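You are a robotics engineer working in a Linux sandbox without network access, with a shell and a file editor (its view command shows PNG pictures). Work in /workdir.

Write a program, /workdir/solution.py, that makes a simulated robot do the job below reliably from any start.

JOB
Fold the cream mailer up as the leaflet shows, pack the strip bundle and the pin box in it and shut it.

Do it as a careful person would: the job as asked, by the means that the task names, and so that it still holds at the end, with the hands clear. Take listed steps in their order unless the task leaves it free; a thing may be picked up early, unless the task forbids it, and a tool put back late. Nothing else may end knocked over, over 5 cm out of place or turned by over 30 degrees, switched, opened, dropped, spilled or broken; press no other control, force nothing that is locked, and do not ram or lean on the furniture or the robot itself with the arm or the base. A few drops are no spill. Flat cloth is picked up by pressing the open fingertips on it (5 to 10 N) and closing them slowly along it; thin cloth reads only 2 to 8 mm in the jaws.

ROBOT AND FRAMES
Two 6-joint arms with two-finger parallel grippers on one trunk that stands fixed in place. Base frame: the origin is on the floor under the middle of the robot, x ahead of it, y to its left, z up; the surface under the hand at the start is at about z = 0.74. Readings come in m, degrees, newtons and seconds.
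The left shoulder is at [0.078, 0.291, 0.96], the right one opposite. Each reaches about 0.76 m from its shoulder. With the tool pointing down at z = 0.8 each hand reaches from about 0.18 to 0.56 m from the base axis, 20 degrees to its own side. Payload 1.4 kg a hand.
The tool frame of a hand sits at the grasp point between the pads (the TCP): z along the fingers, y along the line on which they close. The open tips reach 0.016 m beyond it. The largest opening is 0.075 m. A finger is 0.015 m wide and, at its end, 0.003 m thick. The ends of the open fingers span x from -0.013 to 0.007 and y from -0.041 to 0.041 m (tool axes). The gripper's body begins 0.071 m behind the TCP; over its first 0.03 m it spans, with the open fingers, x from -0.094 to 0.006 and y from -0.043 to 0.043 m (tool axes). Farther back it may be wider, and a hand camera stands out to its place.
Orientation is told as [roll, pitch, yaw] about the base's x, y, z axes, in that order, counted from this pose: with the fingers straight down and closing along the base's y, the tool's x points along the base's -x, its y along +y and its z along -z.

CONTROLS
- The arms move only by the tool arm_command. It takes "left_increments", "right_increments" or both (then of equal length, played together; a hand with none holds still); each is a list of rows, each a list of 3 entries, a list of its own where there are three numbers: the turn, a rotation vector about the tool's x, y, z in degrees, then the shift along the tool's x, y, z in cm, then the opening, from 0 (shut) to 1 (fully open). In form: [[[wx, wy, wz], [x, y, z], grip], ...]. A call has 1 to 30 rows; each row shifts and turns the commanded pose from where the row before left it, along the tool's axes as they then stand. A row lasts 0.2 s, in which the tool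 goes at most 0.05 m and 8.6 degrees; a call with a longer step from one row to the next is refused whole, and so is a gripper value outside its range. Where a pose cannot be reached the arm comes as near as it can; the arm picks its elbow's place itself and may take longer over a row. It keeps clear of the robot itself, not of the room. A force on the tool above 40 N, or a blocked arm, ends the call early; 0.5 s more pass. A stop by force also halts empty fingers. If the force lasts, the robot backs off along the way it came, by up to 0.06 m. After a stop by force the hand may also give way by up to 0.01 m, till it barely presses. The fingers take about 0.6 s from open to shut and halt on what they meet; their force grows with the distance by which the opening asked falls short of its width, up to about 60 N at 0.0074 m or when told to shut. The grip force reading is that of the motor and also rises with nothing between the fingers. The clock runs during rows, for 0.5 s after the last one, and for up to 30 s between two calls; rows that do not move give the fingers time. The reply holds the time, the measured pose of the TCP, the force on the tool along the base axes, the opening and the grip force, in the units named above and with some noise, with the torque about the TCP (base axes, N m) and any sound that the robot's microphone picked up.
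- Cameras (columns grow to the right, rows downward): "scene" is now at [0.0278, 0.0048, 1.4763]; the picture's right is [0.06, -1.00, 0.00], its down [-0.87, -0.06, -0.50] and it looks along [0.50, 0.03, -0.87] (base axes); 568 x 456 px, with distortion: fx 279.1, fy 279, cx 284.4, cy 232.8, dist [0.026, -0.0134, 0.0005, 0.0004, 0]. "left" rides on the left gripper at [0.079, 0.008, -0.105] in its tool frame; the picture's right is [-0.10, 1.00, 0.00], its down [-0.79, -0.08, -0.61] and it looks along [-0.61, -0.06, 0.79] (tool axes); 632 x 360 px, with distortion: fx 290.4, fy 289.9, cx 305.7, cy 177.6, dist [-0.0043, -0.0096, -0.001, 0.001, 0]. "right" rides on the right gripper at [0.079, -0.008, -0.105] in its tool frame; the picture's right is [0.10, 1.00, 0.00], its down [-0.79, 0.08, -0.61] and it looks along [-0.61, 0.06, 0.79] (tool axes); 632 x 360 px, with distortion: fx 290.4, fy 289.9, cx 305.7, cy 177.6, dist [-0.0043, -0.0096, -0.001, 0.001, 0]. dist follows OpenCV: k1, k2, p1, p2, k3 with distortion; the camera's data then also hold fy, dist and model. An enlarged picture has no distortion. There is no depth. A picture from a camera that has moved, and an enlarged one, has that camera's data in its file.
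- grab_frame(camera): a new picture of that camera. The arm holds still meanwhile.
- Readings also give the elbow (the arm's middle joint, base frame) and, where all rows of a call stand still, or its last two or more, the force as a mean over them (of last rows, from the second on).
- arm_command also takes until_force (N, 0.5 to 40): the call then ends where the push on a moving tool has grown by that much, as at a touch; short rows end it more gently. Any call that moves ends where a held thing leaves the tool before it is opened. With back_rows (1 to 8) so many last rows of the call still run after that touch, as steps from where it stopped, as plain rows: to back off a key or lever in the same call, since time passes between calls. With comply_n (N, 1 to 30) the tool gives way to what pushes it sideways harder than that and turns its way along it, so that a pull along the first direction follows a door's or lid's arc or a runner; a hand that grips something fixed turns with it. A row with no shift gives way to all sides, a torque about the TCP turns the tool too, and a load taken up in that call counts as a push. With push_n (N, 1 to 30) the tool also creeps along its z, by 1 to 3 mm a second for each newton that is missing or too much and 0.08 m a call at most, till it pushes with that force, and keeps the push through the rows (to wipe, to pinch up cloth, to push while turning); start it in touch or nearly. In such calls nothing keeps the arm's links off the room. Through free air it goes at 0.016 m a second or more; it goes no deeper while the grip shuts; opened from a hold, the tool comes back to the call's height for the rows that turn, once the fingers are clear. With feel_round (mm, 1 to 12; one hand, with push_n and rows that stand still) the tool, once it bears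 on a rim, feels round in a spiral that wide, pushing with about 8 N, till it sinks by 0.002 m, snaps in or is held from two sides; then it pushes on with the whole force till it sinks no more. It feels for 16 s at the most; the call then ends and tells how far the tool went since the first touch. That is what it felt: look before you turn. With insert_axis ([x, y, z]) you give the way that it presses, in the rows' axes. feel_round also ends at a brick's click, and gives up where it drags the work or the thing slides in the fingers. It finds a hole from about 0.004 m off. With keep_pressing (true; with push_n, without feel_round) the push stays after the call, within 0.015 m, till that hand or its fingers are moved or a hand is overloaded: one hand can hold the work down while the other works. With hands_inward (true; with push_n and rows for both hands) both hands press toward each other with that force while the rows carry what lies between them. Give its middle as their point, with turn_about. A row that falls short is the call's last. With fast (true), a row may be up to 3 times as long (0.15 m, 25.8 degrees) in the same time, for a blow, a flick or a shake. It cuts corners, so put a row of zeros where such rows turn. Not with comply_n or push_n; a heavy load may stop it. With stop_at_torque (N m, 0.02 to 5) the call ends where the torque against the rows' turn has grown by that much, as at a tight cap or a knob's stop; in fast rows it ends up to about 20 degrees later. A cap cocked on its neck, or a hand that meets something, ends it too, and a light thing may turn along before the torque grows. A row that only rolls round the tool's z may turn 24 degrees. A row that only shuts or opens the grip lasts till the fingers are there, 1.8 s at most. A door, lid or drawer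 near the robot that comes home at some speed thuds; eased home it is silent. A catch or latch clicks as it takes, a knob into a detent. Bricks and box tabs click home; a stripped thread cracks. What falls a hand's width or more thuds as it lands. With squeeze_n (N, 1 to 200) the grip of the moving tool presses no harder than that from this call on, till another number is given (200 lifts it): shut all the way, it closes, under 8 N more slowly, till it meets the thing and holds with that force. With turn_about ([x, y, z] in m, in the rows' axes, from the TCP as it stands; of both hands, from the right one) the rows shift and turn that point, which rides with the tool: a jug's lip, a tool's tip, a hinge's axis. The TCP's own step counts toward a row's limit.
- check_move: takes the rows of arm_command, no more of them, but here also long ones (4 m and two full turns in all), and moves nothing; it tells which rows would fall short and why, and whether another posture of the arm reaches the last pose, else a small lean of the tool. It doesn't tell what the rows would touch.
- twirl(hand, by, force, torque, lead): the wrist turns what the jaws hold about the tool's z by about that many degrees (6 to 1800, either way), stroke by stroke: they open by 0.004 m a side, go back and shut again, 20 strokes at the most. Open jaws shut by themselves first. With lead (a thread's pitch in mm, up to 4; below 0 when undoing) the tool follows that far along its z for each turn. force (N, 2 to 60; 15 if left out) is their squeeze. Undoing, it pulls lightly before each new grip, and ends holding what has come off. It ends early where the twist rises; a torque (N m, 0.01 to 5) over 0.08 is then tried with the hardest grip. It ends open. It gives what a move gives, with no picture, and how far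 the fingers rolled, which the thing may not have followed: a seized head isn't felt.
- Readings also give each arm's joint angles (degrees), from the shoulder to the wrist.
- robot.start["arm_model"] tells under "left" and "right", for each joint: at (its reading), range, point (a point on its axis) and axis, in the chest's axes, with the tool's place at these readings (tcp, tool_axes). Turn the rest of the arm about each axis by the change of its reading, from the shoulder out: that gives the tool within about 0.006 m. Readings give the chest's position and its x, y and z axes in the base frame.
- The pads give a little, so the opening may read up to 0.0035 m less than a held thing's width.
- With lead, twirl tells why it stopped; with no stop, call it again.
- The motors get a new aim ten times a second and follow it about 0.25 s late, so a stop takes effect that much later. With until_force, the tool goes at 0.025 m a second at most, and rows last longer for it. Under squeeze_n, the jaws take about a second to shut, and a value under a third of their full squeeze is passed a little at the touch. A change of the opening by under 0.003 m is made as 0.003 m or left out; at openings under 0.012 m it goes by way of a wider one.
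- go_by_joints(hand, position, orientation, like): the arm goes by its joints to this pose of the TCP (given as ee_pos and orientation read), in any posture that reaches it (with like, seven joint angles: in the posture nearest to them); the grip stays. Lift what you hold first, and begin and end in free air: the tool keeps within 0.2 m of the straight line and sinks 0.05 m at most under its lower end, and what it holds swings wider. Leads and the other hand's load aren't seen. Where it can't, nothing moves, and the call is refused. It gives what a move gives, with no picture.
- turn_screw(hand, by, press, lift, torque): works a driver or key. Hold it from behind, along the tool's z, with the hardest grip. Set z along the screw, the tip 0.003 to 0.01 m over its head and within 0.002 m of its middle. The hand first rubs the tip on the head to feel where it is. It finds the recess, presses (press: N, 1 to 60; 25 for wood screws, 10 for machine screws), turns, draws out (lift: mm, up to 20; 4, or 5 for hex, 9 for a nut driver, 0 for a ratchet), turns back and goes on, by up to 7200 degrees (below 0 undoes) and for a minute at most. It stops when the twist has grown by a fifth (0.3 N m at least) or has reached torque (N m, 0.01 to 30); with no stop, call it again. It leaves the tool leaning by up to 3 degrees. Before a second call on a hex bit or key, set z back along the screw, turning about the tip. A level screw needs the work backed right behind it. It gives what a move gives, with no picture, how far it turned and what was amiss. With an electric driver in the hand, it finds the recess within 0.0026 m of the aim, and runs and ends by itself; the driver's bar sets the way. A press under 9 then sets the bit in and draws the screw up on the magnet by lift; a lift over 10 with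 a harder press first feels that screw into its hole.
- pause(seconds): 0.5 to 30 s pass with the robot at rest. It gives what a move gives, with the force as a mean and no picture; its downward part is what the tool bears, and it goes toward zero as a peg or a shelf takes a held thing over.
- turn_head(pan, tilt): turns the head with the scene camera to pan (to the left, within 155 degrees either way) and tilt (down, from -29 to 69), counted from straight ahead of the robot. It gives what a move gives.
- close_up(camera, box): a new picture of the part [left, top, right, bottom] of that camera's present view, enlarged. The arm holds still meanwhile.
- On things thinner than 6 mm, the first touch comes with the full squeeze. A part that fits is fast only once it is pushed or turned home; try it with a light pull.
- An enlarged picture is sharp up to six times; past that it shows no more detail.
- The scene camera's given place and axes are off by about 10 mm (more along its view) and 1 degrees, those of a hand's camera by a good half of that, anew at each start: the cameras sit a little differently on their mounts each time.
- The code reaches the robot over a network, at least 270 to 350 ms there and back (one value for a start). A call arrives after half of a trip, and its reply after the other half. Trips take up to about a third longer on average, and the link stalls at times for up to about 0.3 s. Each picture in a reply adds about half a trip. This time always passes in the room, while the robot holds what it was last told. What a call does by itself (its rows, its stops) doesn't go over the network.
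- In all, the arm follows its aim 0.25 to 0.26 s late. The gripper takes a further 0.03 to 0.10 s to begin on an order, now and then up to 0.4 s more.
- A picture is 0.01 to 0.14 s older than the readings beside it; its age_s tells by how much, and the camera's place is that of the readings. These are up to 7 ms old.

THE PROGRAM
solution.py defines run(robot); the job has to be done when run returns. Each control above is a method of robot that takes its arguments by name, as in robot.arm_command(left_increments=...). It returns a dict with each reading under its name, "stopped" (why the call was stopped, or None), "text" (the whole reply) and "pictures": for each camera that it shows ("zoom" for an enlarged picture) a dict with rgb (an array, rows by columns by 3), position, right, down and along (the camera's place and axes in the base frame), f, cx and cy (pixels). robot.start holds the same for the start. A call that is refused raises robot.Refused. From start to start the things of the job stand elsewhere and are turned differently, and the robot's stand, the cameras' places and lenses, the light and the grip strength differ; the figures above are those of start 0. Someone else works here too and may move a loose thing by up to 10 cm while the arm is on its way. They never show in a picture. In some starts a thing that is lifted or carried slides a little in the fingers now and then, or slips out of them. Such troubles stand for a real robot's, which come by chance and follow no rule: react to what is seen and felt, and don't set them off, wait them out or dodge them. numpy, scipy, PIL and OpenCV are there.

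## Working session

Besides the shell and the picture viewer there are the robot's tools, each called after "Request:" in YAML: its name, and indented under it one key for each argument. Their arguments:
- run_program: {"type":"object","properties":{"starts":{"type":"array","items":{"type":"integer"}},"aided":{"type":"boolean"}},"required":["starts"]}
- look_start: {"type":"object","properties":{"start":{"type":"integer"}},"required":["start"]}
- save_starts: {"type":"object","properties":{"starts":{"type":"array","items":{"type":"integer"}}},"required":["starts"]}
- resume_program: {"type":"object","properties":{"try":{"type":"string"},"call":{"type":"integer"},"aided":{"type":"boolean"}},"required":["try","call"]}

Start 0 reads:
time_s: 0.0
left_ee_pos: [0.2969, 0.1554, 0.9992]
left_orientation: [0.1, -0.6, -0.2]
left_wrist_force: [-0.2, -0.3, -0.3]
left_torque: [-0.01, -0.02, 0.03]
left_width: 0.075
left_gripper_force: 0.1
left_joint angles: [27.5, 9.3, 0.0, 90.1, 80.1, 90.4, 27.2]
left_elbow: [0.115, 0.2709, 1.2209]
right_ee_pos: [0.2707, -0.4531, 0.9526]
right_orientation: [-0.7, 0.6, -0.3]
right_wrist_force: [0.2, -0.3, -0.8]
right_torque: [-0.02, 0.05, 0.02]
right_width: 0.075
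right_gripper_force: 0.1
right_joint angles: [-30.6, 6.0, 0.0, 104.7, 69.5, 90.9, -30.3]
right_elbow: [0.101, -0.324, 1.2229]
chest position: [-0.0001, -0.0001, 0.9599]
chest axes: [[1.0, 0.0004, 0.0], [-0.0004, 1.0, 0.0], [0.0, 0.0, 1.0]]
head pan, tilt: [3.7, 60.2]
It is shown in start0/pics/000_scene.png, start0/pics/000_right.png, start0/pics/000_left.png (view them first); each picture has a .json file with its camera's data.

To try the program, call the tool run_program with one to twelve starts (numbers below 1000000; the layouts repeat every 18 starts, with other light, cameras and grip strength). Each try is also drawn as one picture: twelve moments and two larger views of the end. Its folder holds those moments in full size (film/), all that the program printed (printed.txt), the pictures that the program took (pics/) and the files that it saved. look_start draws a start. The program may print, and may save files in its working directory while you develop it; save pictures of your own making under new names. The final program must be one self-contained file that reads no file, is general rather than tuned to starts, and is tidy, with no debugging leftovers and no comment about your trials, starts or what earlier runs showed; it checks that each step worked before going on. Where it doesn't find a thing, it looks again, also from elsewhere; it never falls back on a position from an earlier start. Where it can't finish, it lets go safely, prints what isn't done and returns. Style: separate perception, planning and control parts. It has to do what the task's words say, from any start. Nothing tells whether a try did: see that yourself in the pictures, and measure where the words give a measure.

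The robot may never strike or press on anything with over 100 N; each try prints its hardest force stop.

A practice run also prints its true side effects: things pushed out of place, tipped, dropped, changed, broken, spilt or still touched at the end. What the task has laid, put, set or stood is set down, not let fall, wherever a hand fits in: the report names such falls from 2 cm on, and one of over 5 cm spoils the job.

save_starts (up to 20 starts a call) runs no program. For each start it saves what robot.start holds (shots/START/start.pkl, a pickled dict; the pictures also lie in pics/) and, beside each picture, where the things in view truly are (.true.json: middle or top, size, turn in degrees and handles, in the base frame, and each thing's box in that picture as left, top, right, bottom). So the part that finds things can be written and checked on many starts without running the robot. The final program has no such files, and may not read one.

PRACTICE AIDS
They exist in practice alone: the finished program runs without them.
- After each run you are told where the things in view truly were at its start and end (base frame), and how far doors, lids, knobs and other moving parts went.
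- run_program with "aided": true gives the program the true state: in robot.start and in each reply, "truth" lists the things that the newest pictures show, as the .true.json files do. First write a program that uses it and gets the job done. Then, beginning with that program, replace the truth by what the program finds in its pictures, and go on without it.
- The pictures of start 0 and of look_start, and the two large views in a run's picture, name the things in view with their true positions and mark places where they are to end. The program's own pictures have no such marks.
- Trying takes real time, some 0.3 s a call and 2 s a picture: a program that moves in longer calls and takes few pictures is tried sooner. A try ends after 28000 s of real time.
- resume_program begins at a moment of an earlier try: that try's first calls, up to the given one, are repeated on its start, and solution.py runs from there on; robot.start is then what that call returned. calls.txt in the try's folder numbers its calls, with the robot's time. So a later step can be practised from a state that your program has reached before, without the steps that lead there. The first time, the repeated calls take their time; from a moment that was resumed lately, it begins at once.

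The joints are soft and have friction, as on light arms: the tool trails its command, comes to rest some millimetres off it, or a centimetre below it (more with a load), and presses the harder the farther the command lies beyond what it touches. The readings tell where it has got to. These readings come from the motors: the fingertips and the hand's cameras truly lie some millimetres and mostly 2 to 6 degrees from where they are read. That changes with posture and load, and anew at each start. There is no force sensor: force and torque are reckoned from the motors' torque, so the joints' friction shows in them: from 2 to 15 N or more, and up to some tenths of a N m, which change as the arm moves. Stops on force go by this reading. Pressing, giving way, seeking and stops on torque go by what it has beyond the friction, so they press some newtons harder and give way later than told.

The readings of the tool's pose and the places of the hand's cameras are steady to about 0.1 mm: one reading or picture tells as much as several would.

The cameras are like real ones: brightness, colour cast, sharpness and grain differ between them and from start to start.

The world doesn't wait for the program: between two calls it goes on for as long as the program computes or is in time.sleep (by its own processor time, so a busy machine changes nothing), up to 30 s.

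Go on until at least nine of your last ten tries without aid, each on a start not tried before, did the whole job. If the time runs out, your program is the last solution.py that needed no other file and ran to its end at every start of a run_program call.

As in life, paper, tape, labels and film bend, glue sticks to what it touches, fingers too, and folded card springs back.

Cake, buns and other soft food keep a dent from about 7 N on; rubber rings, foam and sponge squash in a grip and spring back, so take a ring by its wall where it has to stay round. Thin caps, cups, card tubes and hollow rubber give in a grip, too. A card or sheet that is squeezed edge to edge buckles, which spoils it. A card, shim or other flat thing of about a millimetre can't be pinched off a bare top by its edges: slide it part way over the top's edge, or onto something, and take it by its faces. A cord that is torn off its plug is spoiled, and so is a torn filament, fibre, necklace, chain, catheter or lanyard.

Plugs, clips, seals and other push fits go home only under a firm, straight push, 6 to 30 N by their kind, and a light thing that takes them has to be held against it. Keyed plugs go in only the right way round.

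```bash
cd /workdir && ls -laR . | head -50 && cat start0/pics/*.json; nproc; free -g; python3 -c "import sys; print(sys.version)"; pip list 2>/dev/null
```

```text
.:
total 16
drwxr-xr-x  4 agent agent 4096 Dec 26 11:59 .
drwxr-xr-x 22 root  root  4096 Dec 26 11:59 ..
drwxr-xr-x  2 agent agent 4096 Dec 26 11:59 pics
drwxr-xr-x  3 agent agent 4096 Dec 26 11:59 start0

./pics:
total 8
drwxr-xr-x 2 agent agent 4096 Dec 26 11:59 .
drwxr-xr-x 4 agent agent 4096 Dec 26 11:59 ..

./start0:
total 12
drwxr-xr-x 3 agent agent 4096 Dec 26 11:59 .
drwxr-xr-x 4 agent agent 4096 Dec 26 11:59 ..
drwxr-xr-x 2 agent agent 4096 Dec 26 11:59 pics

./start0/pics:
total 900
drwxr-xr-x 2 agent agent   4096 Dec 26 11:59 .
drwxr-xr-x 3 agent agent   4096 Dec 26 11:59 ..
-rw-r--r-- 1 agent agent    277 Jan  1  1970 000_left.json
-rw-r--r-- 1 agent agent 319386 Jan  1  1970 000_left.png
-rw-r--r-- 1 agent agent    276 Jan  1  1970 000_right.json
-rw-r--r-- 1 agent agent 241992 Jan  1  1970 000_right.png
-rw-r--r-- 1 agent agent    275 Jan  1  1970 000_scene.json
-rw-r--r-- 1 agent agent 331801 Jan  1  1970 000_scene.png
{"position": [0.2162, 0.1639, 1.1023], "right": [0.1019, 0.9948, 0.0045], "down": [0.7793, -0.0826, 0.6213], "along": [0.6184, -0.0599, -0.7836], "f": 290.4, "cx": 305.7, "cy": 177.6, "fy": 289.9, "dist": [-0.0043, -0.0096, -0.001, 0.001, 0], "model": "radial", "age_s": 0.028}{"position": [0.1924, -0.4601, 1.0586], "right": [-0.0928, 0.9956, -0.0104], "down": [0.793, 0.0803, 0.6039], "along": [0.602, 0.0478, -0.7971], "f": 290.4, "cx": 305.7, "cy": 177.6, "fy": 289.9, "dist": [-0.0043, -0.0096, -0.001, 0.001, 0], "model": "radial", "age_s": 0.027}{"position": [0.0278, 0.0048, 1.4763], "right": [0.0648, -0.9979, 0.0], "down": [-0.8656, -0.0562, -0.4975], "along": [0.4965, 0.0322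, -0.8674], "f": 279.1, "cx": 284.4, "cy": 232.8, "fy": 279.0, "dist": [0.026, -0.0134, 0.0005, 0.0004, 0], "model": "radial", "age_s": 0.043}2
               total        used        free      shared  buff/cache   available
Mem:               3           0           3           0           0           3
Swap:              0           0           0
3.13.15 (main, Aug  5 2026, 12:25:43) [GCC 15.3.0]
```

View /workdir/start0/pics/000_scene.png

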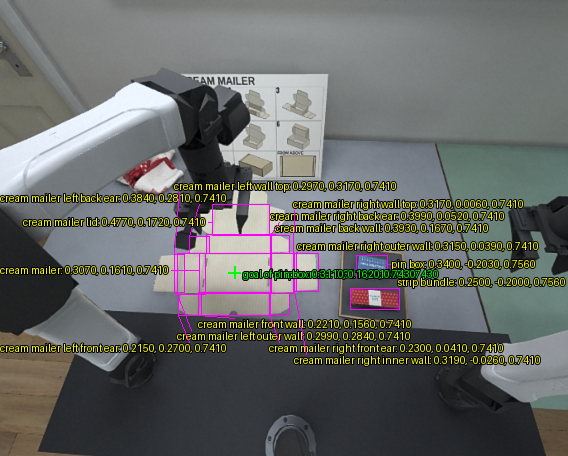

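View /workdir/start0/pics/000_left.png

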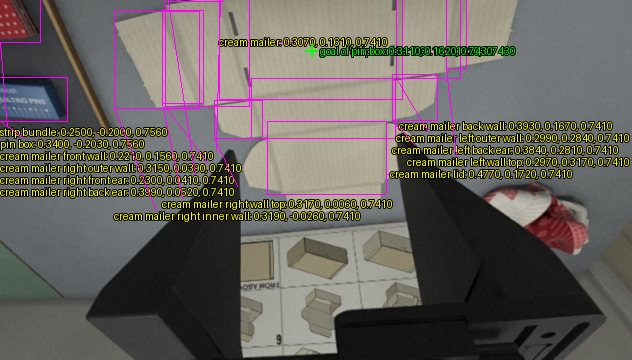

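View /workdir/start0/pics/000_right.png

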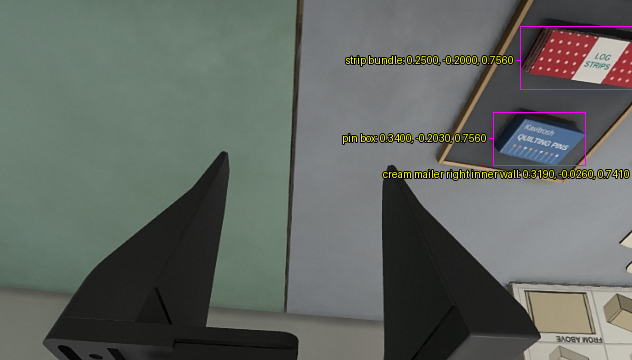

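Request:
save_starts:
  starts: [0,1,2,3,4,5,6,7,8,9,10,11,12,13,14,15,16,17]

```text
shots/0: start.pkl, pics/000_scene.true.json, pics/000_right.true.json, pics/000_left.true.json
shots/1: start.pkl, pics/000_scene.true.json, pics/000_right.true.json, pics/000_left.true.json
shots/2: start.pkl, pics/000_scene.true.json, pics/000_right.true.json, pics/000_left.true.json
shots/3: start.pkl, pics/000_scene.true.json, pics/000_right.true.json, pics/000_left.true.json
shots/4: start.pkl, pics/000_scene.true.json, pics/000_right.true.json, pics/000_left.true.json
shots/5: start.pkl, pics/000_scene.true.json, pics/000_right.true.json, pics/000_left.true.json
shots/6: start.pkl, pics/000_scene.true.json, pics/000_right.true.json, pics/000_left.true.json
shots/7: start.pkl, pics/000_scene.true.json, pics/000_right.true.json, pics/000_left.true.json
shots/8: start.pkl, pics/000_scene.true.json, pics/000_right.true.json, pics/000_left.true.json
shots/9: start.pkl, pics/000_scene.true.json, pics/000_right.true.json, pics/000_left.true.json
shots/10: start.pkl, pics/000_scene.true.json, pics/000_right.true.json, pics/000_left.true.json
shots/11: start.pkl, pics/000_scene.true.json, pics/000_right.true.json, pics/000_left.true.json
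shots/12: start.pkl, pics/000_scene.true.json, pics/000_right.true.json, pics/000_left.true.json
shots/13: start.pkl, pics/000_scene.true.json, pics/000_right.true.json, pics/000_left.true.json
shots/14: start.pkl, pics/000_scene.true.json, pics/000_right.true.json, pics/000_left.true.json
shots/15: start.pkl, pics/000_scene.true.json, pics/000_right.true.json, pics/000_left.true.json
shots/16: start.pkl, pics/000_scene.true.json, pics/000_right.true.json, pics/000_left.true.json
shots/17: start.pkl, pics/000_scene.true.json, pics/000_right.true.json, pics/000_left.true.json
```

Request:
look_start:
  start: 1

```text
time_s: 0.0
left_ee_pos: [0.366, 0.242, 0.9521]
left_orientation: [0.4, 1.5, 0.0]
left_wrist_force: [-0.5, 0.4, -0.3]
left_torque: [0.0, 0.01, 0.0]
left_width: 0.075
left_gripper_force: 0.1
left_joint angles: [9.5, 19.8, 0.0, 87.8, 73.9, 90.2, 9.5]
left_elbow: [0.1679, 0.2819, 1.2081]
right_ee_pos: [0.3553, -0.484, 0.9528]
right_orientation: [-1.4, -0.6, -0.2]
right_wrist_force: [0.7, 0.2, -0.1]
right_torque: [-0.02, 0.0, 0.0]
right_width: 0.075
right_gripper_force: 0.1
right_joint angles: [-28.1, 24.4, 0.0, 81.0, 73.5, 90.9, -27.9]
right_elbow: [0.1739, -0.3611, 1.2001]
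chest position: [0.0001, 0.0, 0.9598]
chest axes: [[1.0, 0.0004, 0.0], [-0.0004, 1.0, 0.0], [0.0, 0.0, 1.0]]
head pan, tilt: [7.3, 57.5]
pictures: runs/002_start1/pics/000_scene.png, runs/002_start1/pics/000_right.png, runs/002_start1/pics/000_left.png
```

```bash
cd /workdir && ls shots/0 shots/0/pics && cat shots/0/pics/000_scene.true.json | python3 -m json.tool --compact; python3 -c "
import pickle
d=pickle.load(open('shots/0/start.pkl','rb'))
for k,v in d.items():
    if k=='pictures':
        for c,p in v.items(): print(c,{a:(b if a!='rgb' else b.shape) for a,b in p.items()})
    else: print(k,':',v)
"
```

```text
shots/0:
pics
start.pkl

shots/0/pics:
000_left.json
000_left.png
000_left.true.json
000_right.json
000_right.png
000_right.true.json
000_scene.json
000_scene.png
000_scene.true.json
{"time_s":0.0,"things":[{"name":"cream mailer","centre":[0.307,0.161,0.741],"size":[0.186,0.113,0.003],"yaw":-86.0,"tilt":0,"foot_top_z":[0.74,0.743],"box":[199,253,271,293]},{"name":"strip bundle","centre":[0.25,-0.2,0.756],"size":[0.115,0.038,0.017],"yaw":88.0,"tilt":0,"foot_top_z":[0.748,0.765],"box":[350,288,399,309]},{"name":"cream mailer inside","top":[0.311,0.162,0.743],"size":[0.142,0.086],"yaw":-86.0},{"name":"pin box","centre":[0.34,-0.203,0.756],"size":[0.075,0.045,0.017],"yaw":81.0,"tilt":0,"foot_top_z":[0.748,0.765],"box":[356,255,387,277]},{"name":"cream mailer front wall","centre":[0.221,0.156,0.741],"moves":"turns","axis":[-0.06,1.0,0.0],"pivot":[0.25,0.158,0.741],"now":0.0,"shut_open":[90.0,0.0],"box":[198,292,270,315]},{"name":"cream mailer back wall","centre":[0.393,0.167,0.741],"moves":"turns","axis":[0.06,-1.0,0.0],"pivot":[0.363,0.165,0.741],"now":-0.0,"shut_open":[90.0,0.0],"box":[206,234,271,253]},{"name":"cream mailer right outer wall","centre":[0.315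,0.039,0.741],"moves":"turns","axis":[-1.0,-0.06,0.0],"pivot":[0.313,0.068,0.741],"now":-0.0,"shut_open":[90.0,0.0],"box":[270,253,293,293]},{"name":"cream mailer left outer wall","centre":[0.299,0.284,0.741],"moves":"turns","axis":[1.0,0.06,0.0],"pivot":[0.301,0.254,0.741],"now":-0.0,"shut_open":[90.0,0.0],"box":[177,253,205,294]},{"name":"cream mailer right front ear","centre":[0.23,0.041,0.741],"handles":[[0.235,0.022,0.741]],"moves":"turns","axis":[-1.0,-0.06,0.0],"pivot":[0.226,0.066,0.741],"now":-0.0,"shut_open":[90.0,0.0],"box":[269,293,289,314]},{"name":"cream mailer left front ear","centre":[0.215,0.27,0.741],"handles":[[0.217,0.29,0.741]],"moves":"turns","axis":[1.0,0.06,0.0],"pivot":[0.214,0.245,0.741],"now":-0.0,"shut_open":[90.0,0.0],"box":[178,294,201,315]},{"name":"cream mailer right back ear","centre":[0.399,0.052,0.741],"handles":[[0.396,0.032,0.741]],"moves":"turns","axis":[-1.0,-0.06,0.0],"pivot":[0.399,0.077,0.741],"now":0.0,"shut_open":[90.0,0.0],"box":[270,235,289,253]},{"name":"cream mailer right wall top","centre":[0.317,0.006,0.741],"moves":"turns","axis":[-1.0,-0.06,0.0],"pivot":[0.316,0.009,0.741],"now":0.0,"shut_open":[90.0,0.0],"box":[293,253,296,291]},{"name":"cream mailer left back ear","centre":[0.384,0.281,0.741],"handles":[[0.379,0.301,0.741]],"moves":"turns","axis":[1.0,0.06,0.0],"pivot":[0.387,0.257,0.741],"now":0.0,"shut_open":[90.0,0.0],"box":[189,236,209,253]},{"name":"cream mailer left wall top","centre":[0.297,0.317,0.741],"moves":"turns","axis":[1.0,0.06,0.0],"pivot":[0.297,0.313,0.741],"now":0.0,"shut_open":[90.0,0.0],"box":[174,254,184,292]},{"name":"cream mailer lid","centre":[0.477,0.172,0.741],"moves":"turns","axis":[0.06,-1.0,0.0],"pivot":[0.422,0.169,0.741],"now":-0.0,"shut_open":[90.0,0.0],"box":[212,204,269,235]},{"name":"cream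 mailer right inner wall","centre":[0.319,-0.026,0.741],"handles":[[0.32,-0.048,0.741]],"moves":"turns","axis":[-1.0,-0.06,0.0],"pivot":[0.317,0.003,0.741],"now":0.0,"shut_open":[90.0,0.0],"box":[294,253,318,291]}]}
stopped : None
text : time_s: 0.0
left_ee_pos: [0.2969, 0.1554, 0.9992]
left_orientation: [0.1, -0.6, -0.2]
left_wrist_force: [-0.2, -0.3, -0.3]
left_torque: [-0.01, -0.02, 0.03]
left_width: 0.075
left_gripper_force: 0.1
left_joint angles: [27.5, 9.3, 0.0, 90.1, 80.1, 90.4, 27.2]
left_elbow: [0.115, 0.2709, 1.2209]
right_ee_pos: [0.2707, -0.4531, 0.9526]
right_orientation: [-0.7, 0.6, -0.3]
right_wrist_force: [0.2, -0.3, -0.8]
right_torque: [-0.02, 0.05, 0.02]
right_width: 0.075
right_gripper_force: 0.1
right_joint angles: [-30.6, 6.0, 0.0, 104.7, 69.5, 90.9, -30.3]
right_elbow: [0.101, -0.324, 1.2229]
chest position: [-0.0001, -0.0001, 0.9599]
chest axes: [[1.0, 0.0004, 0.0], [-0.0004, 1.0, 0.0], [0.0, 0.0, 1.0]]
head pan, tilt: [3.7, 60.2]
time_s : 0.0
left_ee_pos : [0.2969, 0.1554, 0.9992]
left_orientation : [0.1, -0.6, -0.2]
left_wrist_force : [-0.2, -0.3, -0.3]
left_torque : [-0.01, -0.02, 0.03]
left_width : 0.075
left_gripper_force : 0.1
left_joint angles : [27.5, 9.3, 0.0, 90.1, 80.1, 90.4, 27.2]
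left_elbow : [0.115, 0.2709, 1.2209]
right_ee_pos : [0.2707, -0.4531, 0.9526]
right_orientation : [-0.7, 0.6, -0.3]
right_wrist_force : [0.2, -0.3, -0.8]
right_torque : [-0.02, 0.05, 0.02]
right_width : 0.075
right_gripper_force : 0.1
right_joint angles : [-30.6, 6.0, 0.0, 104.7, 69.5, 90.9, -30.3]
right_elbow : [0.101, -0.324, 1.2229]
chest position : [-0.0001, -0.0001, 0.9599]
chest axes : [[1.0, 0.0004, 0.0], [-0.0004, 1.0, 0.0], [0.0, 0.0, 1.0]]
head pan, tilt : [3.7, 60.2]
scene {'position': array([0.0278, 0.0048, 1.4763]), 'right': array([ 0.0648, -0.9979,  0.    ]), 'down': array([-0.8656, -0.0562, -0.4975]), 'along': array([ 0.4965,  0.0322, -0.8674]), 'f': 279.1, 'cx': 284.4, 'cy': 232.8, 'fy': 279.0, 'dist': array([ 0.026 , -0.0134,  0.0005,  0.0004,  0.    ]), 'model': 'radial', 'age_s': 0.043, 'rgb': (456, 568, 3)}
right {'position': array([ 0.1924, -0.4601,  1.0586]), 'right': array([-0.0928,  0.9956, -0.0104]), 'down': array([0.793 , 0.0803, 0.6039]), 'along': array([ 0.602 ,  0.0478, -0.7971]), 'f': 290.4, 'cx': 305.7, 'cy': 177.6, 'fy': 289.9, 'dist': array([-0.0043, -0.0096, -0.001 ,  0.001 ,  0.    ]), 'model': 'radial', 'age_s': 0.027, 'rgb': (360, 632, 3)}
left {'position': array([0.2162, 0.1639, 1.1023]), 'right': array([0.1019, 0.9948, 0.0045]), 'down': array([ 0.7793, -0.0826,  0.6213]), 'along': array([ 0.6184, -0.0599, -0.7836]), 'f': 290.4, 'cx': 305.7, 'cy': 177.6, 'fy': 289.9, 'dist': array([-0.0043, -0.0096, -0.001 ,  0.001 ,  0.    ]), 'model': 'radial', 'age_s': 0.028, 'rgb': (360, 632, 3)}
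arm_model : {'left': {'at': [27.5, 9.27, 0.0, 90.08, 80.15, 90.43, 27.23], 'range': [[-148.0, 173.0], [-88.0, 118.0], [0.0, 0.0], [2.0, 175.0], [-88.0, 88.0], [2.0, 178.0], [-118.0, 118.0]], 'point': [[0.06, 0.3, -0.0409], [0.0777, 0.2907, 0.0], [0.0777, 0.2907, 0.0], [0.1154, 0.2711, 0.2606], [0.3385, 0.155, 0.28], [0.3741, 0.1365, 0.2063], [0.3395, 0.1548, 0.1707]], 'axis': [[0.0, 0.0, -1.0], [0.4618, 0.887, 0.0], [0.0, 0.0, 0.0], [0.4618, 0.887, 0.0], [0.4618, 0.887, 0.0], [0.887, -0.4617, 0.0089], [-0.0113, -0.0025, 0.9999]], 'slides': [False, False, False, False, False, False, False], 'tcp': [0.297, 0.1553, 0.0392], 'tool_axes': [[-0.9999, 0.0047, -0.0113], [0.0046, 1.0, 0.0026], [0.0113, 0.0025, -0.9999]]}, 'right': {'at': [-30.57, 5.95, 0.0, 104.67, 69.53, 90.9, -30.3], 'range': [[-148.0, 173.0], [-88.0, 118.0], [0.0, 0.0], [2.0, 175.0], [-88.0, 88.0], [2.0, 178.0], [-118.0, 118.0]], 'point': [[0.06, -0.3, -0.0409], [0.0772, -0.3102, 0.0], [0.0772, -0.3102, 0.0], [0.1008, -0.3241, 0.2626], [0.3164, -0.4515, 0.2324], [0.3502, -0.4715, 0.1583], [0.3159, -0.4518, 0.1231]], 'axis': [[0.0, 0.0, 1.0], [0.5086, 0.861, 0.0], [0.0, 0.0, 0.0], [0.5086, 0.861, 0.0], [0.5086, 0.861, 0.0], [-0.861, 0.5086, 0.0027], [-0.0103, -0.0122, -0.9999]], 'slides': [False, False, False, False, False, False, False], 'tcp': [0.2705, -0.4532, -0.0074], 'tool_axes': [[-0.9999, 0.0048, 0.0103], [0.0046, 0.9999, -0.0122], [-0.0103, -0.0122, -0.9999]]}}
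```

```bash
cd /workdir && mkdir -p tmp && python3 -c "
from PIL import Image
import pickle
for g in range(3):
    W=Image.new('RGB',(568*3,456*2))
    for i in range(6):
        d=pickle.load(open(f'shots/{g*6+i}/start.pkl','rb'))
        W.paste(Image.fromarray(d['pictures']['scene']['rgb']),((i%3)*568,(i//3)*456))
    W.save(f'tmp/sheet{g}.png')
"
```

```text
(no output)
```

View /workdir/tmp/sheet0.png

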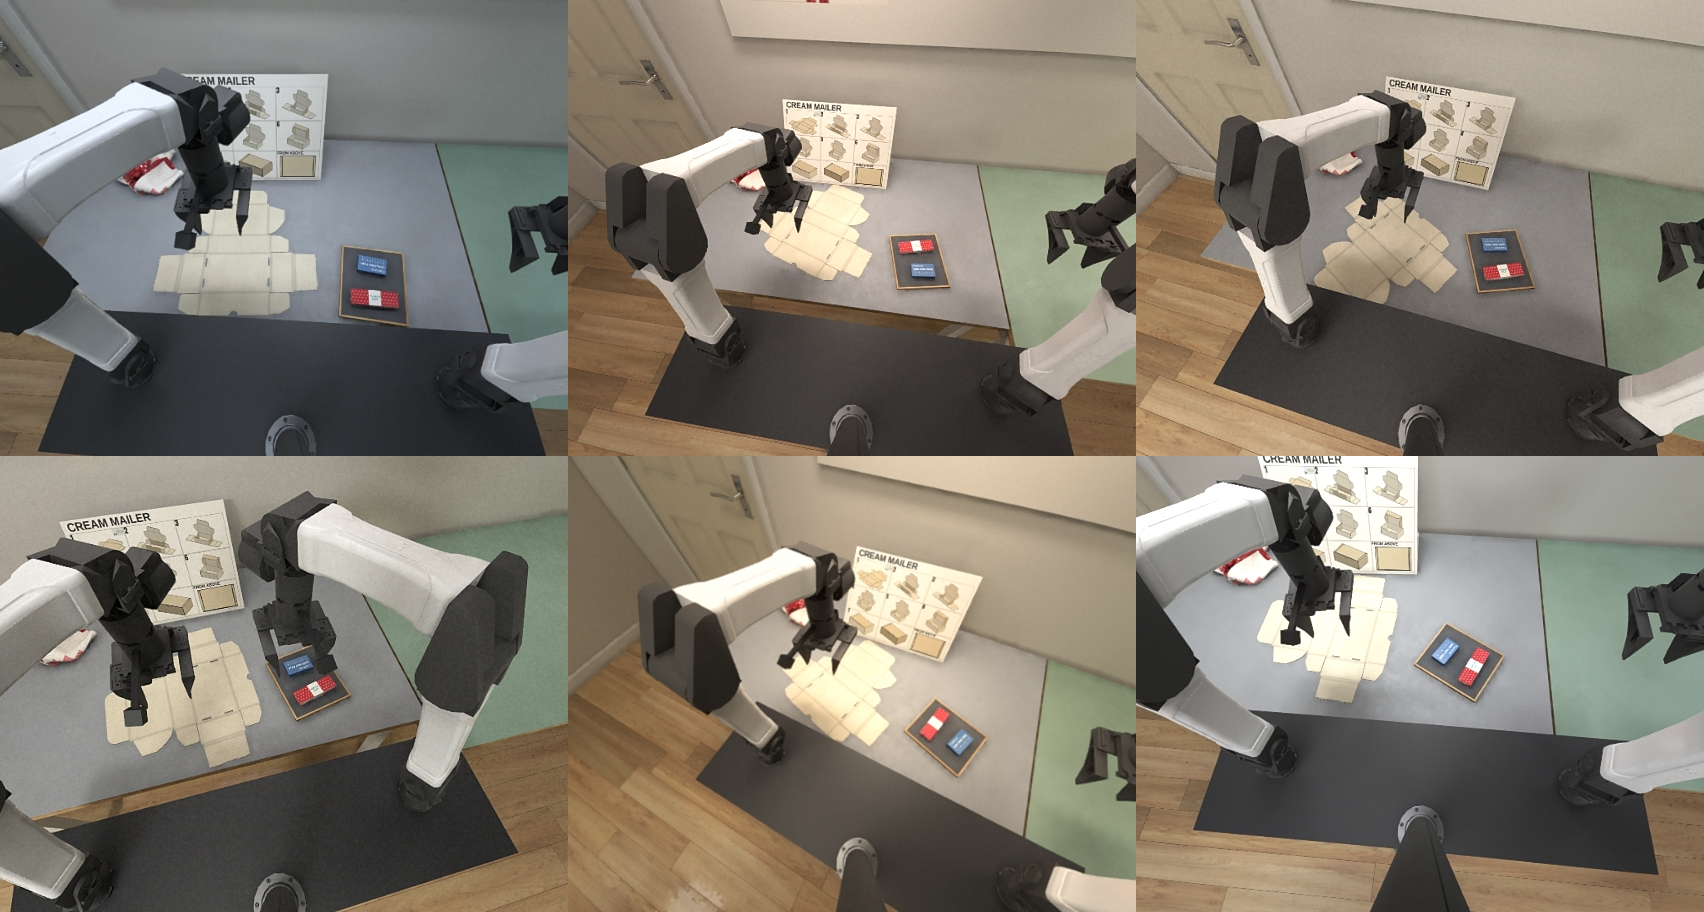

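View /workdir/tmp/sheet1.png

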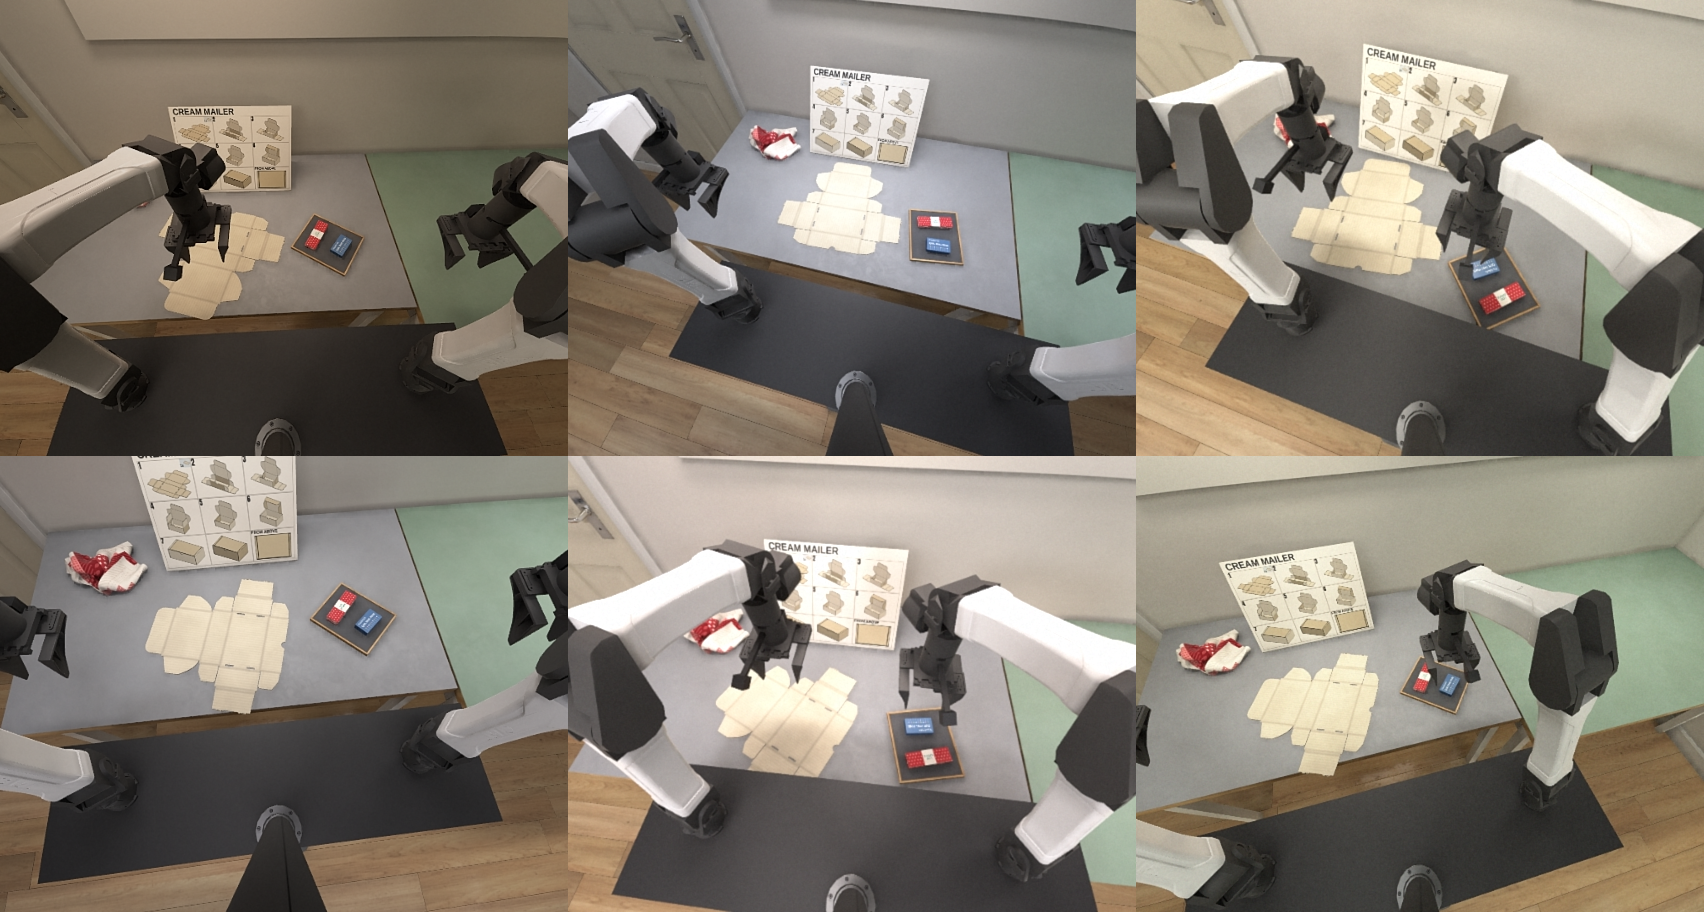

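View /workdir/tmp/sheet2.png

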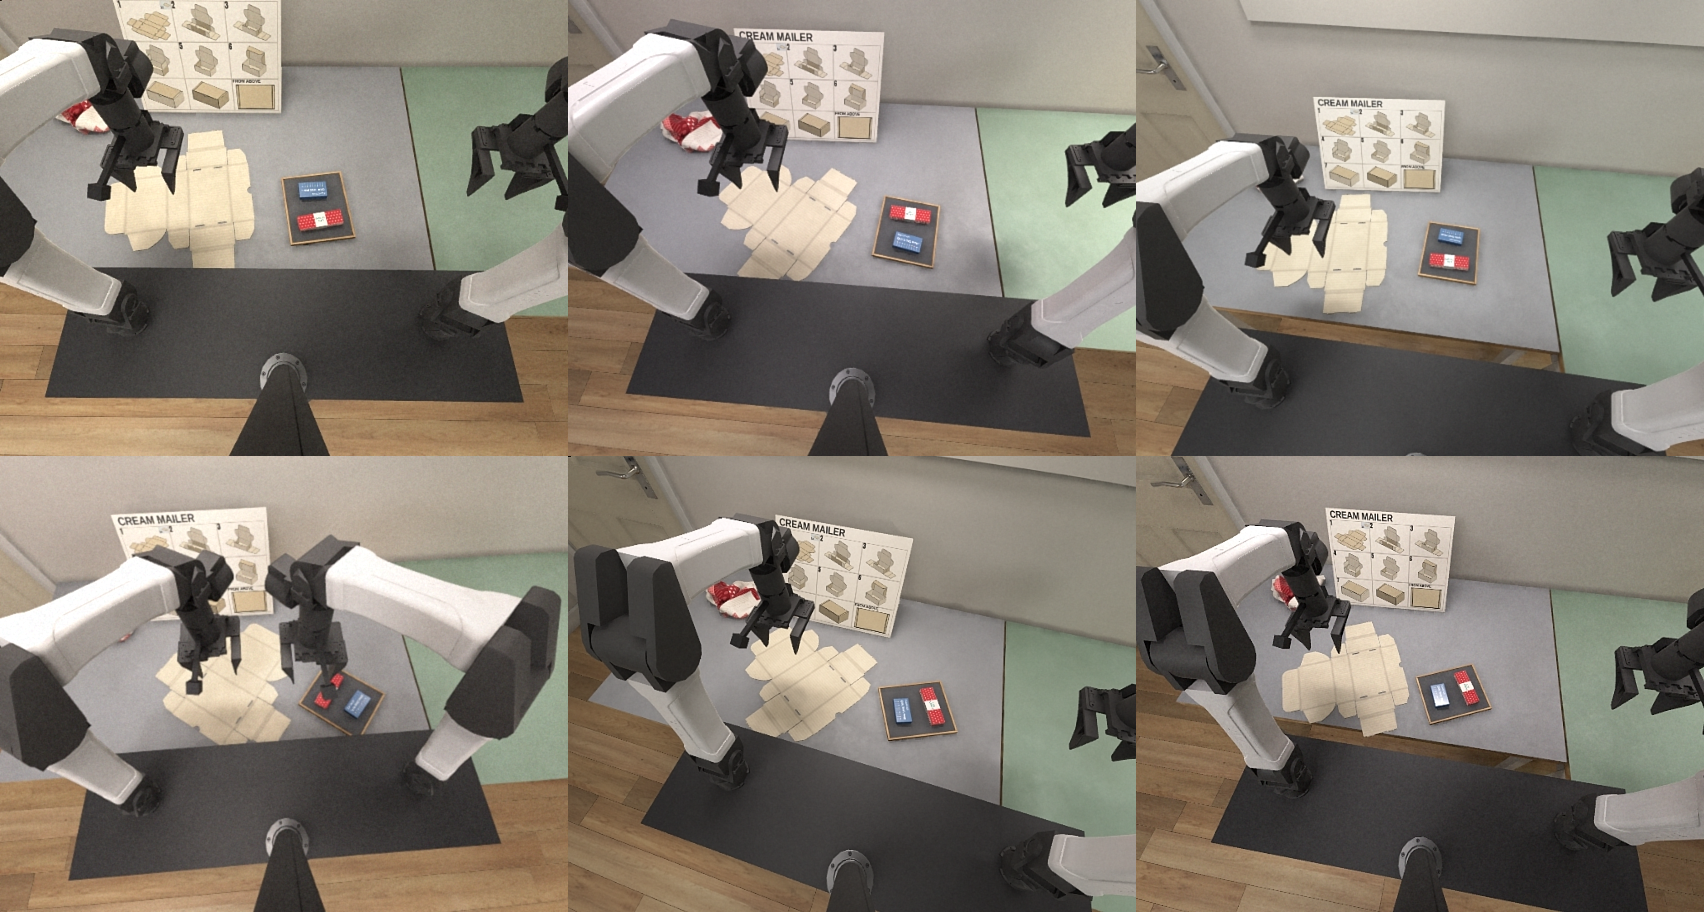

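```bash
cd /workdir && python3 -c "
import json
for s in range(18):
    th={}
    for c in ['scene','left','right']:
        for t in json.load(open(f'shots/{s}/pics/000_{c}.true.json'))['things']: th[t['name']]=t
    def g(n):
        t=th.get(n)
        if t is None: return None
        return (t.get('centre',t.get('top')),t.get('size'),t.get('yaw'))
    print(s,g('cream mailer'),g('cream mailer inside'))
    print('    ',g('strip bundle'),g('pin box'))
    print('    ',[n for n in th if not n.startswith('cream') and n not in ('strip bundle','pin box')])
"
```

```text
0 ([0.307, 0.161, 0.741], [0.186, 0.113, 0.003], -86.0) ([0.311, 0.162, 0.743], [0.142, 0.086], -86.0)
     ([0.25, -0.2, 0.756], [0.115, 0.038, 0.017], 88.0) ([0.34, -0.203, 0.756], [0.075, 0.045, 0.017], 81.0)
     []
1 ([0.453, 0.214, 0.741], [0.186, 0.113, 0.003], -110.0) ([0.457, 0.212, 0.743], [0.142, 0.086], -110.0)
     ([0.465, -0.153, 0.756], [0.115, 0.038, 0.017], -76.0) ([0.377, -0.175, 0.756], [0.075, 0.045, 0.017], -83.0)
     []
2 ([0.408, 0.201, 0.741], [0.186, 0.113, 0.003], 61.0) ([0.404, 0.203, 0.743], [0.142, 0.086], 61.0)
     ([0.37, -0.144, 0.756], [0.115, 0.038, 0.017], 113.0) ([0.453, -0.108, 0.756], [0.075, 0.045, 0.017], 106.0)
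     []
3 ([0.464, 0.073, 0.741], [0.186, 0.113, 0.003], 5.0) ([0.463, 0.077, 0.743], [0.142, 0.086], 5.0)
     ([0.38, -0.204, 0.756], [0.115, 0.038, 0.017], 105.0) ([0.467, -0.181, 0.756], [0.075, 0.045, 0.017], 98.0)
     ['black order tray']
4 ([0.327, 0.281, 0.741], [0.186, 0.113, 0.003], -105.0) ([0.331, 0.28, 0.743], [0.142, 0.086], -105.0)
     ([0.379, -0.071, 0.756], [0.115, 0.038, 0.017], -15.0) ([0.356, -0.158, 0.756], [0.075, 0.045, 0.017], -22.0)
     []
5 ([0.453, 0.243, 0.741], [0.186, 0.113, 0.003], -5.0) ([0.454, 0.247, 0.743], [0.142, 0.086], -5.0)
     ([0.362, -0.114, 0.756], [0.115, 0.038, 0.017], 153.0) ([0.403, -0.034, 0.756], [0.075, 0.045, 0.017], 146.0)
     []
6 ([0.508, 0.181, 0.741], [0.186, 0.113, 0.003], 74.0) ([0.504, 0.183, 0.743], [0.142, 0.086], 74.0)
     ([0.49, -0.152, 0.756], [0.115, 0.038, 0.017], -31.0) ([0.444, -0.229, 0.756], [0.075, 0.045, 0.017], -38.0)
     []
7 ([0.429, 0.177, 0.741], [0.186, 0.113, 0.003], -87.0) ([0.433, 0.177, 0.743], [0.142, 0.086], -87.0)
     ([0.494, -0.152, 0.756], [0.115, 0.038, 0.017], -78.0) ([0.405, -0.17, 0.756], [0.075, 0.045, 0.017], -85.0)
     ['black order tray']
8 ([0.345, 0.287, 0.741], [0.186, 0.113, 0.003], -81.0) ([0.349, 0.288, 0.743], [0.142, 0.086], -81.0)
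     ([0.272, -0.118, 0.756], [0.115, 0.038, 0.017], 133.0) ([0.337, -0.055, 0.756], [0.075, 0.045, 0.017], 126.0)
     ['black order tray']
9 ([0.446, 0.044, 0.741], [0.186, 0.113, 0.003], -14.0) ([0.447, 0.048, 0.743], [0.142, 0.086], -14.0)
     ([0.518, -0.251, 0.756], [0.115, 0.038, 0.017], -41.0) ([0.459, -0.319, 0.756], [0.075, 0.045, 0.017], -48.0)
     ['black order tray']
10 ([0.317, 0.181, 0.741], [0.186, 0.113, 0.003], -25.0) ([0.319, 0.184, 0.743], [0.142, 0.086], -25.0)
     ([0.265, -0.171, 0.756], [0.115, 0.038, 0.017], 105.0) ([0.352, -0.147, 0.756], [0.075, 0.045, 0.017], 98.0)
     ['black order tray']
11 ([0.47, 0.144, 0.741], [0.186, 0.113, 0.003], -21.0) ([0.472, 0.148, 0.743], [0.142, 0.086], -21.0)
     ([0.501, -0.158, 0.756], [0.115, 0.038, 0.017], -35.0) ([0.449, -0.232, 0.756], [0.075, 0.045, 0.017], -42.0)
     ['black order tray']
12 ([0.396, 0.21, 0.741], [0.186, 0.113, 0.003], 9.0) ([0.396, 0.214, 0.743], [0.142, 0.086], 9.0)
     ([0.318, -0.092, 0.756], [0.115, 0.038, 0.017], 101.0) ([0.406, -0.074, 0.756], [0.075, 0.045, 0.017], 94.0)
     []
13 ([0.359, 0.182, 0.741], [0.186, 0.113, 0.003], -30.0) ([0.361, 0.185, 0.743], [0.142, 0.086], -30.0)
     ([0.409, -0.133, 0.756], [0.115, 0.038, 0.017], -95.0) ([0.319, -0.125, 0.756], [0.075, 0.045, 0.017], -102.0)
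     []
14 ([0.474, 0.283, 0.741], [0.186, 0.113, 0.003], 10.0) ([0.473, 0.287, 0.743], [0.142, 0.086], 10.0)
     ([0.447, -0.03, 0.756], [0.115, 0.038, 0.017], 90.0) ([0.537, -0.03, 0.756], [0.075, 0.045, 0.017], 83.0)
     []
15 ([0.33, 0.17, 0.741], [0.186, 0.113, 0.003], -126.0) ([0.334, 0.168, 0.743], [0.142, 0.086], -126.0)
     ([0.324, -0.154, 0.756], [0.115, 0.038, 0.017], -35.0) ([0.273, -0.229, 0.756], [0.075, 0.045, 0.017], -42.0)
     ['black order tray']
16 ([0.365, 0.235, 0.741], [0.186, 0.113, 0.003], -33.0) ([0.367, 0.239, 0.743], [0.142, 0.086], -33.0)
     ([0.405, -0.117, 0.756], [0.115, 0.038, 0.017], -153.0) ([0.364, -0.037, 0.756], [0.075, 0.045, 0.017], -160.0)
     []
17 ([0.432, 0.253, 0.741], [0.186, 0.113, 0.003], 24.0) ([0.43, 0.256, 0.743], [0.142, 0.086], 24.0)
     ([0.418, -0.074, 0.756], [0.115, 0.038, 0.017], -153.0) ([0.376, 0.006, 0.756], [0.075, 0.045, 0.017], -160.0)
     []
```

```bash
cd /workdir && cat > solution.py <<'EOF'
import numpy as np
from PIL import Image
def run(robot):
    for i,box in enumerate([[225,55,375,175],[235,70,305,130],[290,70,360,130],[235,110,305,170],[290,110,360,170],[200,150,345,265]]):
        r=robot.close_up(camera='scene',box=box)
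        p=r['pictures']['zoom']
        print({k:(v if k!='rgb' else v.shape) for k,v in p.items()})
        print(r['text'])
    print([m for m in dir(robot) if not m.startswith('_')])
    print(robot.start.get('truth'))
EOF
```

```text
(no output)
```

Request:
run_program:
  starts: [7]
  aided: true

```text
start 7: the program ran to its end; ended at 3 s after 6 calls; force stops 0; side effects: none; picture: runs/003_start7/film.png
truly, at the start (base frame, m): cream mailer middle [0.429, 0.177, 0.741], turned -87.0 degrees; strip bundle middle [0.494, -0.152, 0.756], turned -78.0 degrees; cream mailer inside top [0.433, 0.177, 0.743], turned -87.0 degrees; pin box middle [0.405, -0.17, 0.756], turned -85.0 degrees; cream mailer left inner wall middle [0.419, 0.365, 0.741], turned to 0.0 degrees (shut 90.0, open 0.0); cream mailer left front ear middle [0.338, 0.287, 0.741], turned to -0.0 degrees (shut 90.0, open 0.0); cream mailer left wall top middle [0.42, 0.332, 0.741], turned to 0.0 degrees (shut 90.0, open 0.0); cream mailer left outer wall middle [0.422, 0.3, 0.741], turned to -0.0 degrees (shut 90.0, open 0.0); cream mailer left back ear middle [0.507, 0.296, 0.741], turned to 0.0 degrees (shut 90.0, open 0.0); cream mailer front wall middle [0.343, 0.172, 0.741], turned to 0.0 degrees (shut 90.0, open 0.0); black order tray middle [0.449, -0.159, 0.745], turned -81.0 degrees
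truly, at the end (base frame, m): cream mailer middle [0.429, 0.177, 0.741], turned -87.0 degrees; strip bundle middle [0.494, -0.152, 0.756], turned -78.0 degrees; cream mailer inside top [0.433, 0.177, 0.743], turned -87.0 degrees; pin box middle [0.405, -0.17, 0.756], turned -85.0 degrees; cream mailer left inner wall middle [0.419, 0.365, 0.741], turned to 0.0 degrees (shut 90.0, open 0.0); cream mailer left front ear middle [0.338, 0.287, 0.741], turned to -0.0 degrees (shut 90.0, open 0.0); cream mailer left wall top middle [0.42, 0.332, 0.741], turned to 0.0 degrees (shut 90.0, open 0.0); cream mailer left outer wall middle [0.422, 0.3, 0.741], turned to -0.0 degrees (shut 90.0, open 0.0); cream mailer left back ear middle [0.507, 0.296, 0.741], turned to 0.0 degrees (shut 90.0, open 0.0); cream mailer front wall middle [0.343, 0.172, 0.741], turned to 0.0 degrees (shut 90.0, open 0.0); black order tray middle [0.449, -0.159, 0.745], turned -81.0 degrees
truly, parts that move: cream mailer left inner wall turns from 90 (shut) to 0 (open) degrees: 0 at the start, 0 to 0 on the way, 0 at the end; cream mailer left front ear turns from 90 (shut) to 0 (open) degrees: -0 at the start, -0 to -0 on the way, -0 at the end; cream mailer left wall top turns from 90 (shut) to 0 (open) degrees: 0 at the start, 0 to 0 on the way, 0 at the end; cream mailer left outer wall turns from 90 (shut) to 0 (open) degrees: -0 at the start, -0 to -0 on the way, -0 at the end; cream mailer left back ear turns from 90 (shut) to 0 (open) degrees: 0 at the start, 0 to 0 on the way, 0 at the end; cream mailer front wall turns from 90 (shut) to 0 (open) degrees: 0 at the start, 0 to 0 on the way, 0 at the end
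, 1.474 ]), 'right': array([ 0.2571, -0.9664,  0.    ]), 'down': array([-0.8529, -0.2269, -0.4702]), 'along': array([ 0.4544,  0.1209, -0.8826]), 'f': 1771.3, 'cx': -22.9, 'cy': 928.7, 'age_s': 0.023, 'rgb': (453, 568, 3)}
7.60 times; it has an f, cx and cy of its own
{'position': array([0.023 , 0.0183, 1.474 ]), 'right': array([ 0.2571, -0.9664,  0.    ]), 'down': array([-0.8529, -0.2269, -0.4702]), 'along': array([ 0.4544,  0.1209, -0.8826]), 'f': 915.4, 'cx': 330.4, 'cy': 325.5, 'age_s': 0.044, 'rgb': (453, 568, 3)}
3.93 times; it has an f, cx and cy of its own
['Refused', 'start']
[{'name': 'cream mailer', 'centre': [0.429, 0.177, 0.741], 'size': [0.186, 0.113, 0.003], 'yaw': -87.0, 'tilt': 0, 'foot_top_z': [0.74, 0.743]}, {'name': 'strip bundle', 'centre': [0.494, -0.152, 0.756], 'size': [0.115, 0.038, 0.017], 'yaw': -78.0, 'tilt': 0, 'foot_top_z': [0.748, 0.765]}, {'name': 'cream mailer inside', 'top': [0.433, 0.177, 0.743], 'size': [0.142, 0.086], 'yaw': -87.0}, {'name': 'pin box', 'centre': [0.405, -0.17, 0.756], 'size': [0.075, 0.045, 0.017], 'yaw': -85.0, 'tilt': 0, 'foot_top_z': [0.748, 0.765]}, {'name': 'cream mailer left inner wall', 'centre': [0.419, 0.365, 0.741], 'handles': [[0.417, 0.386, 0.741]], 'moves': 'turns', 'axis': [1.0, 0.06, 0.0], 'pivot': [0.42, 0.336, 0.741], 'now': 0.0, 'shut_open': [90.0, 0.0]}, {'name': 'cream mailer left front ear', 'centre': [0.338, 0.287, 0.741], 'handles': [[0.341, 0.306, 0.741]], 'moves': 'turns', 'axis': [1.0, 0.06, 0.0], 'pivot': [0.337, 0.262, 0.741], 'now': -0.0, 'shut_open': [90.0, 0.0]}, {'name': 'cream mailer left wall top', 'centre': [0.42, 0.332, 0.741], 'moves': 'turns', 'axis': [1.0, 0.06, 0.0], 'pivot': [0.421, 0.329, 0.741], 'now': 0.0, 'shut_open': [90.0, 0.0]}, {'name': 'cream mailer left outer wall', 'centre':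 [0.422, 0.3, 0.741], 'moves': 'turns', 'axis': [1.0, 0.06, 0.0], 'pivot': [0.424, 0.27, 0.741], 'now': -0.0, 'shut_open': [90.0, 0.0]}, {'name': 'cream mailer left back ear', 'centre': [0.507, 0.296, 0.741], 'handles': [[0.502, 0.315, 0.741]], 'moves': 'turns', 'axis': [1.0, 0.06, 0.0], 'pivot': [0.511, 0.271, 0.741], 'now': 0.0, 'shut_open': [90.0, 0.0]}, {'name': 'cream mailer front wall', 'centre': [0.343, 0.172, 0.741], 'moves': 'turns', 'axis': [-0.06, 1.0, 0.0], 'pivot': [0.373, 0.174, 0.741], 'now': 0.0, 'shut_open': [90.0, 0.0]}, {'name': 'black order tray', 'centre': [0.449, -0.159, 0.745], 'size': [0.17, 0.2, 0.011], 'yaw': -81.0, 'tilt': 0, 'foot_top_z': [0.74, 0.751]}]
```

```bash
cd /workdir && ls -R runs/003_start7; cat runs/003_start7/calls.txt; python3 -c "
from PIL import Image
import glob
fs=sorted(glob.glob('runs/003_start7/pics/*zoom*.png'))
W=Image.new('RGB',(568*3,456*2))
for i,f in enumerate(fs): W.paste(Image.open(f),((i%3)*568,(i//3)*456))
W.save('tmp/a.png')
"
```

```text
runs/003_start7:
calls.txt
film
film.png
pics
printed.txt
solution.py

runs/003_start7/film:
00_0s.png
01_0s.png
02_0s.png
03_0s.png
04_0s.png
05_0s.png
06_3s.png
07_3s.png
08_3s.png
09_3s.png
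10_3s.png
11_3s.png

runs/003_start7/pics:
000_left.json
000_left.png
000_right.json
000_right.png
000_scene.json
000_scene.png
001_zoom.json
001_zoom.png
002_zoom.json
002_zoom.png
003_zoom.json
003_zoom.png
004_zoom.json
004_zoom.png
005_zoom.json
005_zoom.png
006_zoom.json
006_zoom.png
1 0.2 s close_up
2 0.8 s close_up
3 1.3 s close_up
4 1.9 s close_up
5 2.4 s close_up
6 2.9 s close_up
```

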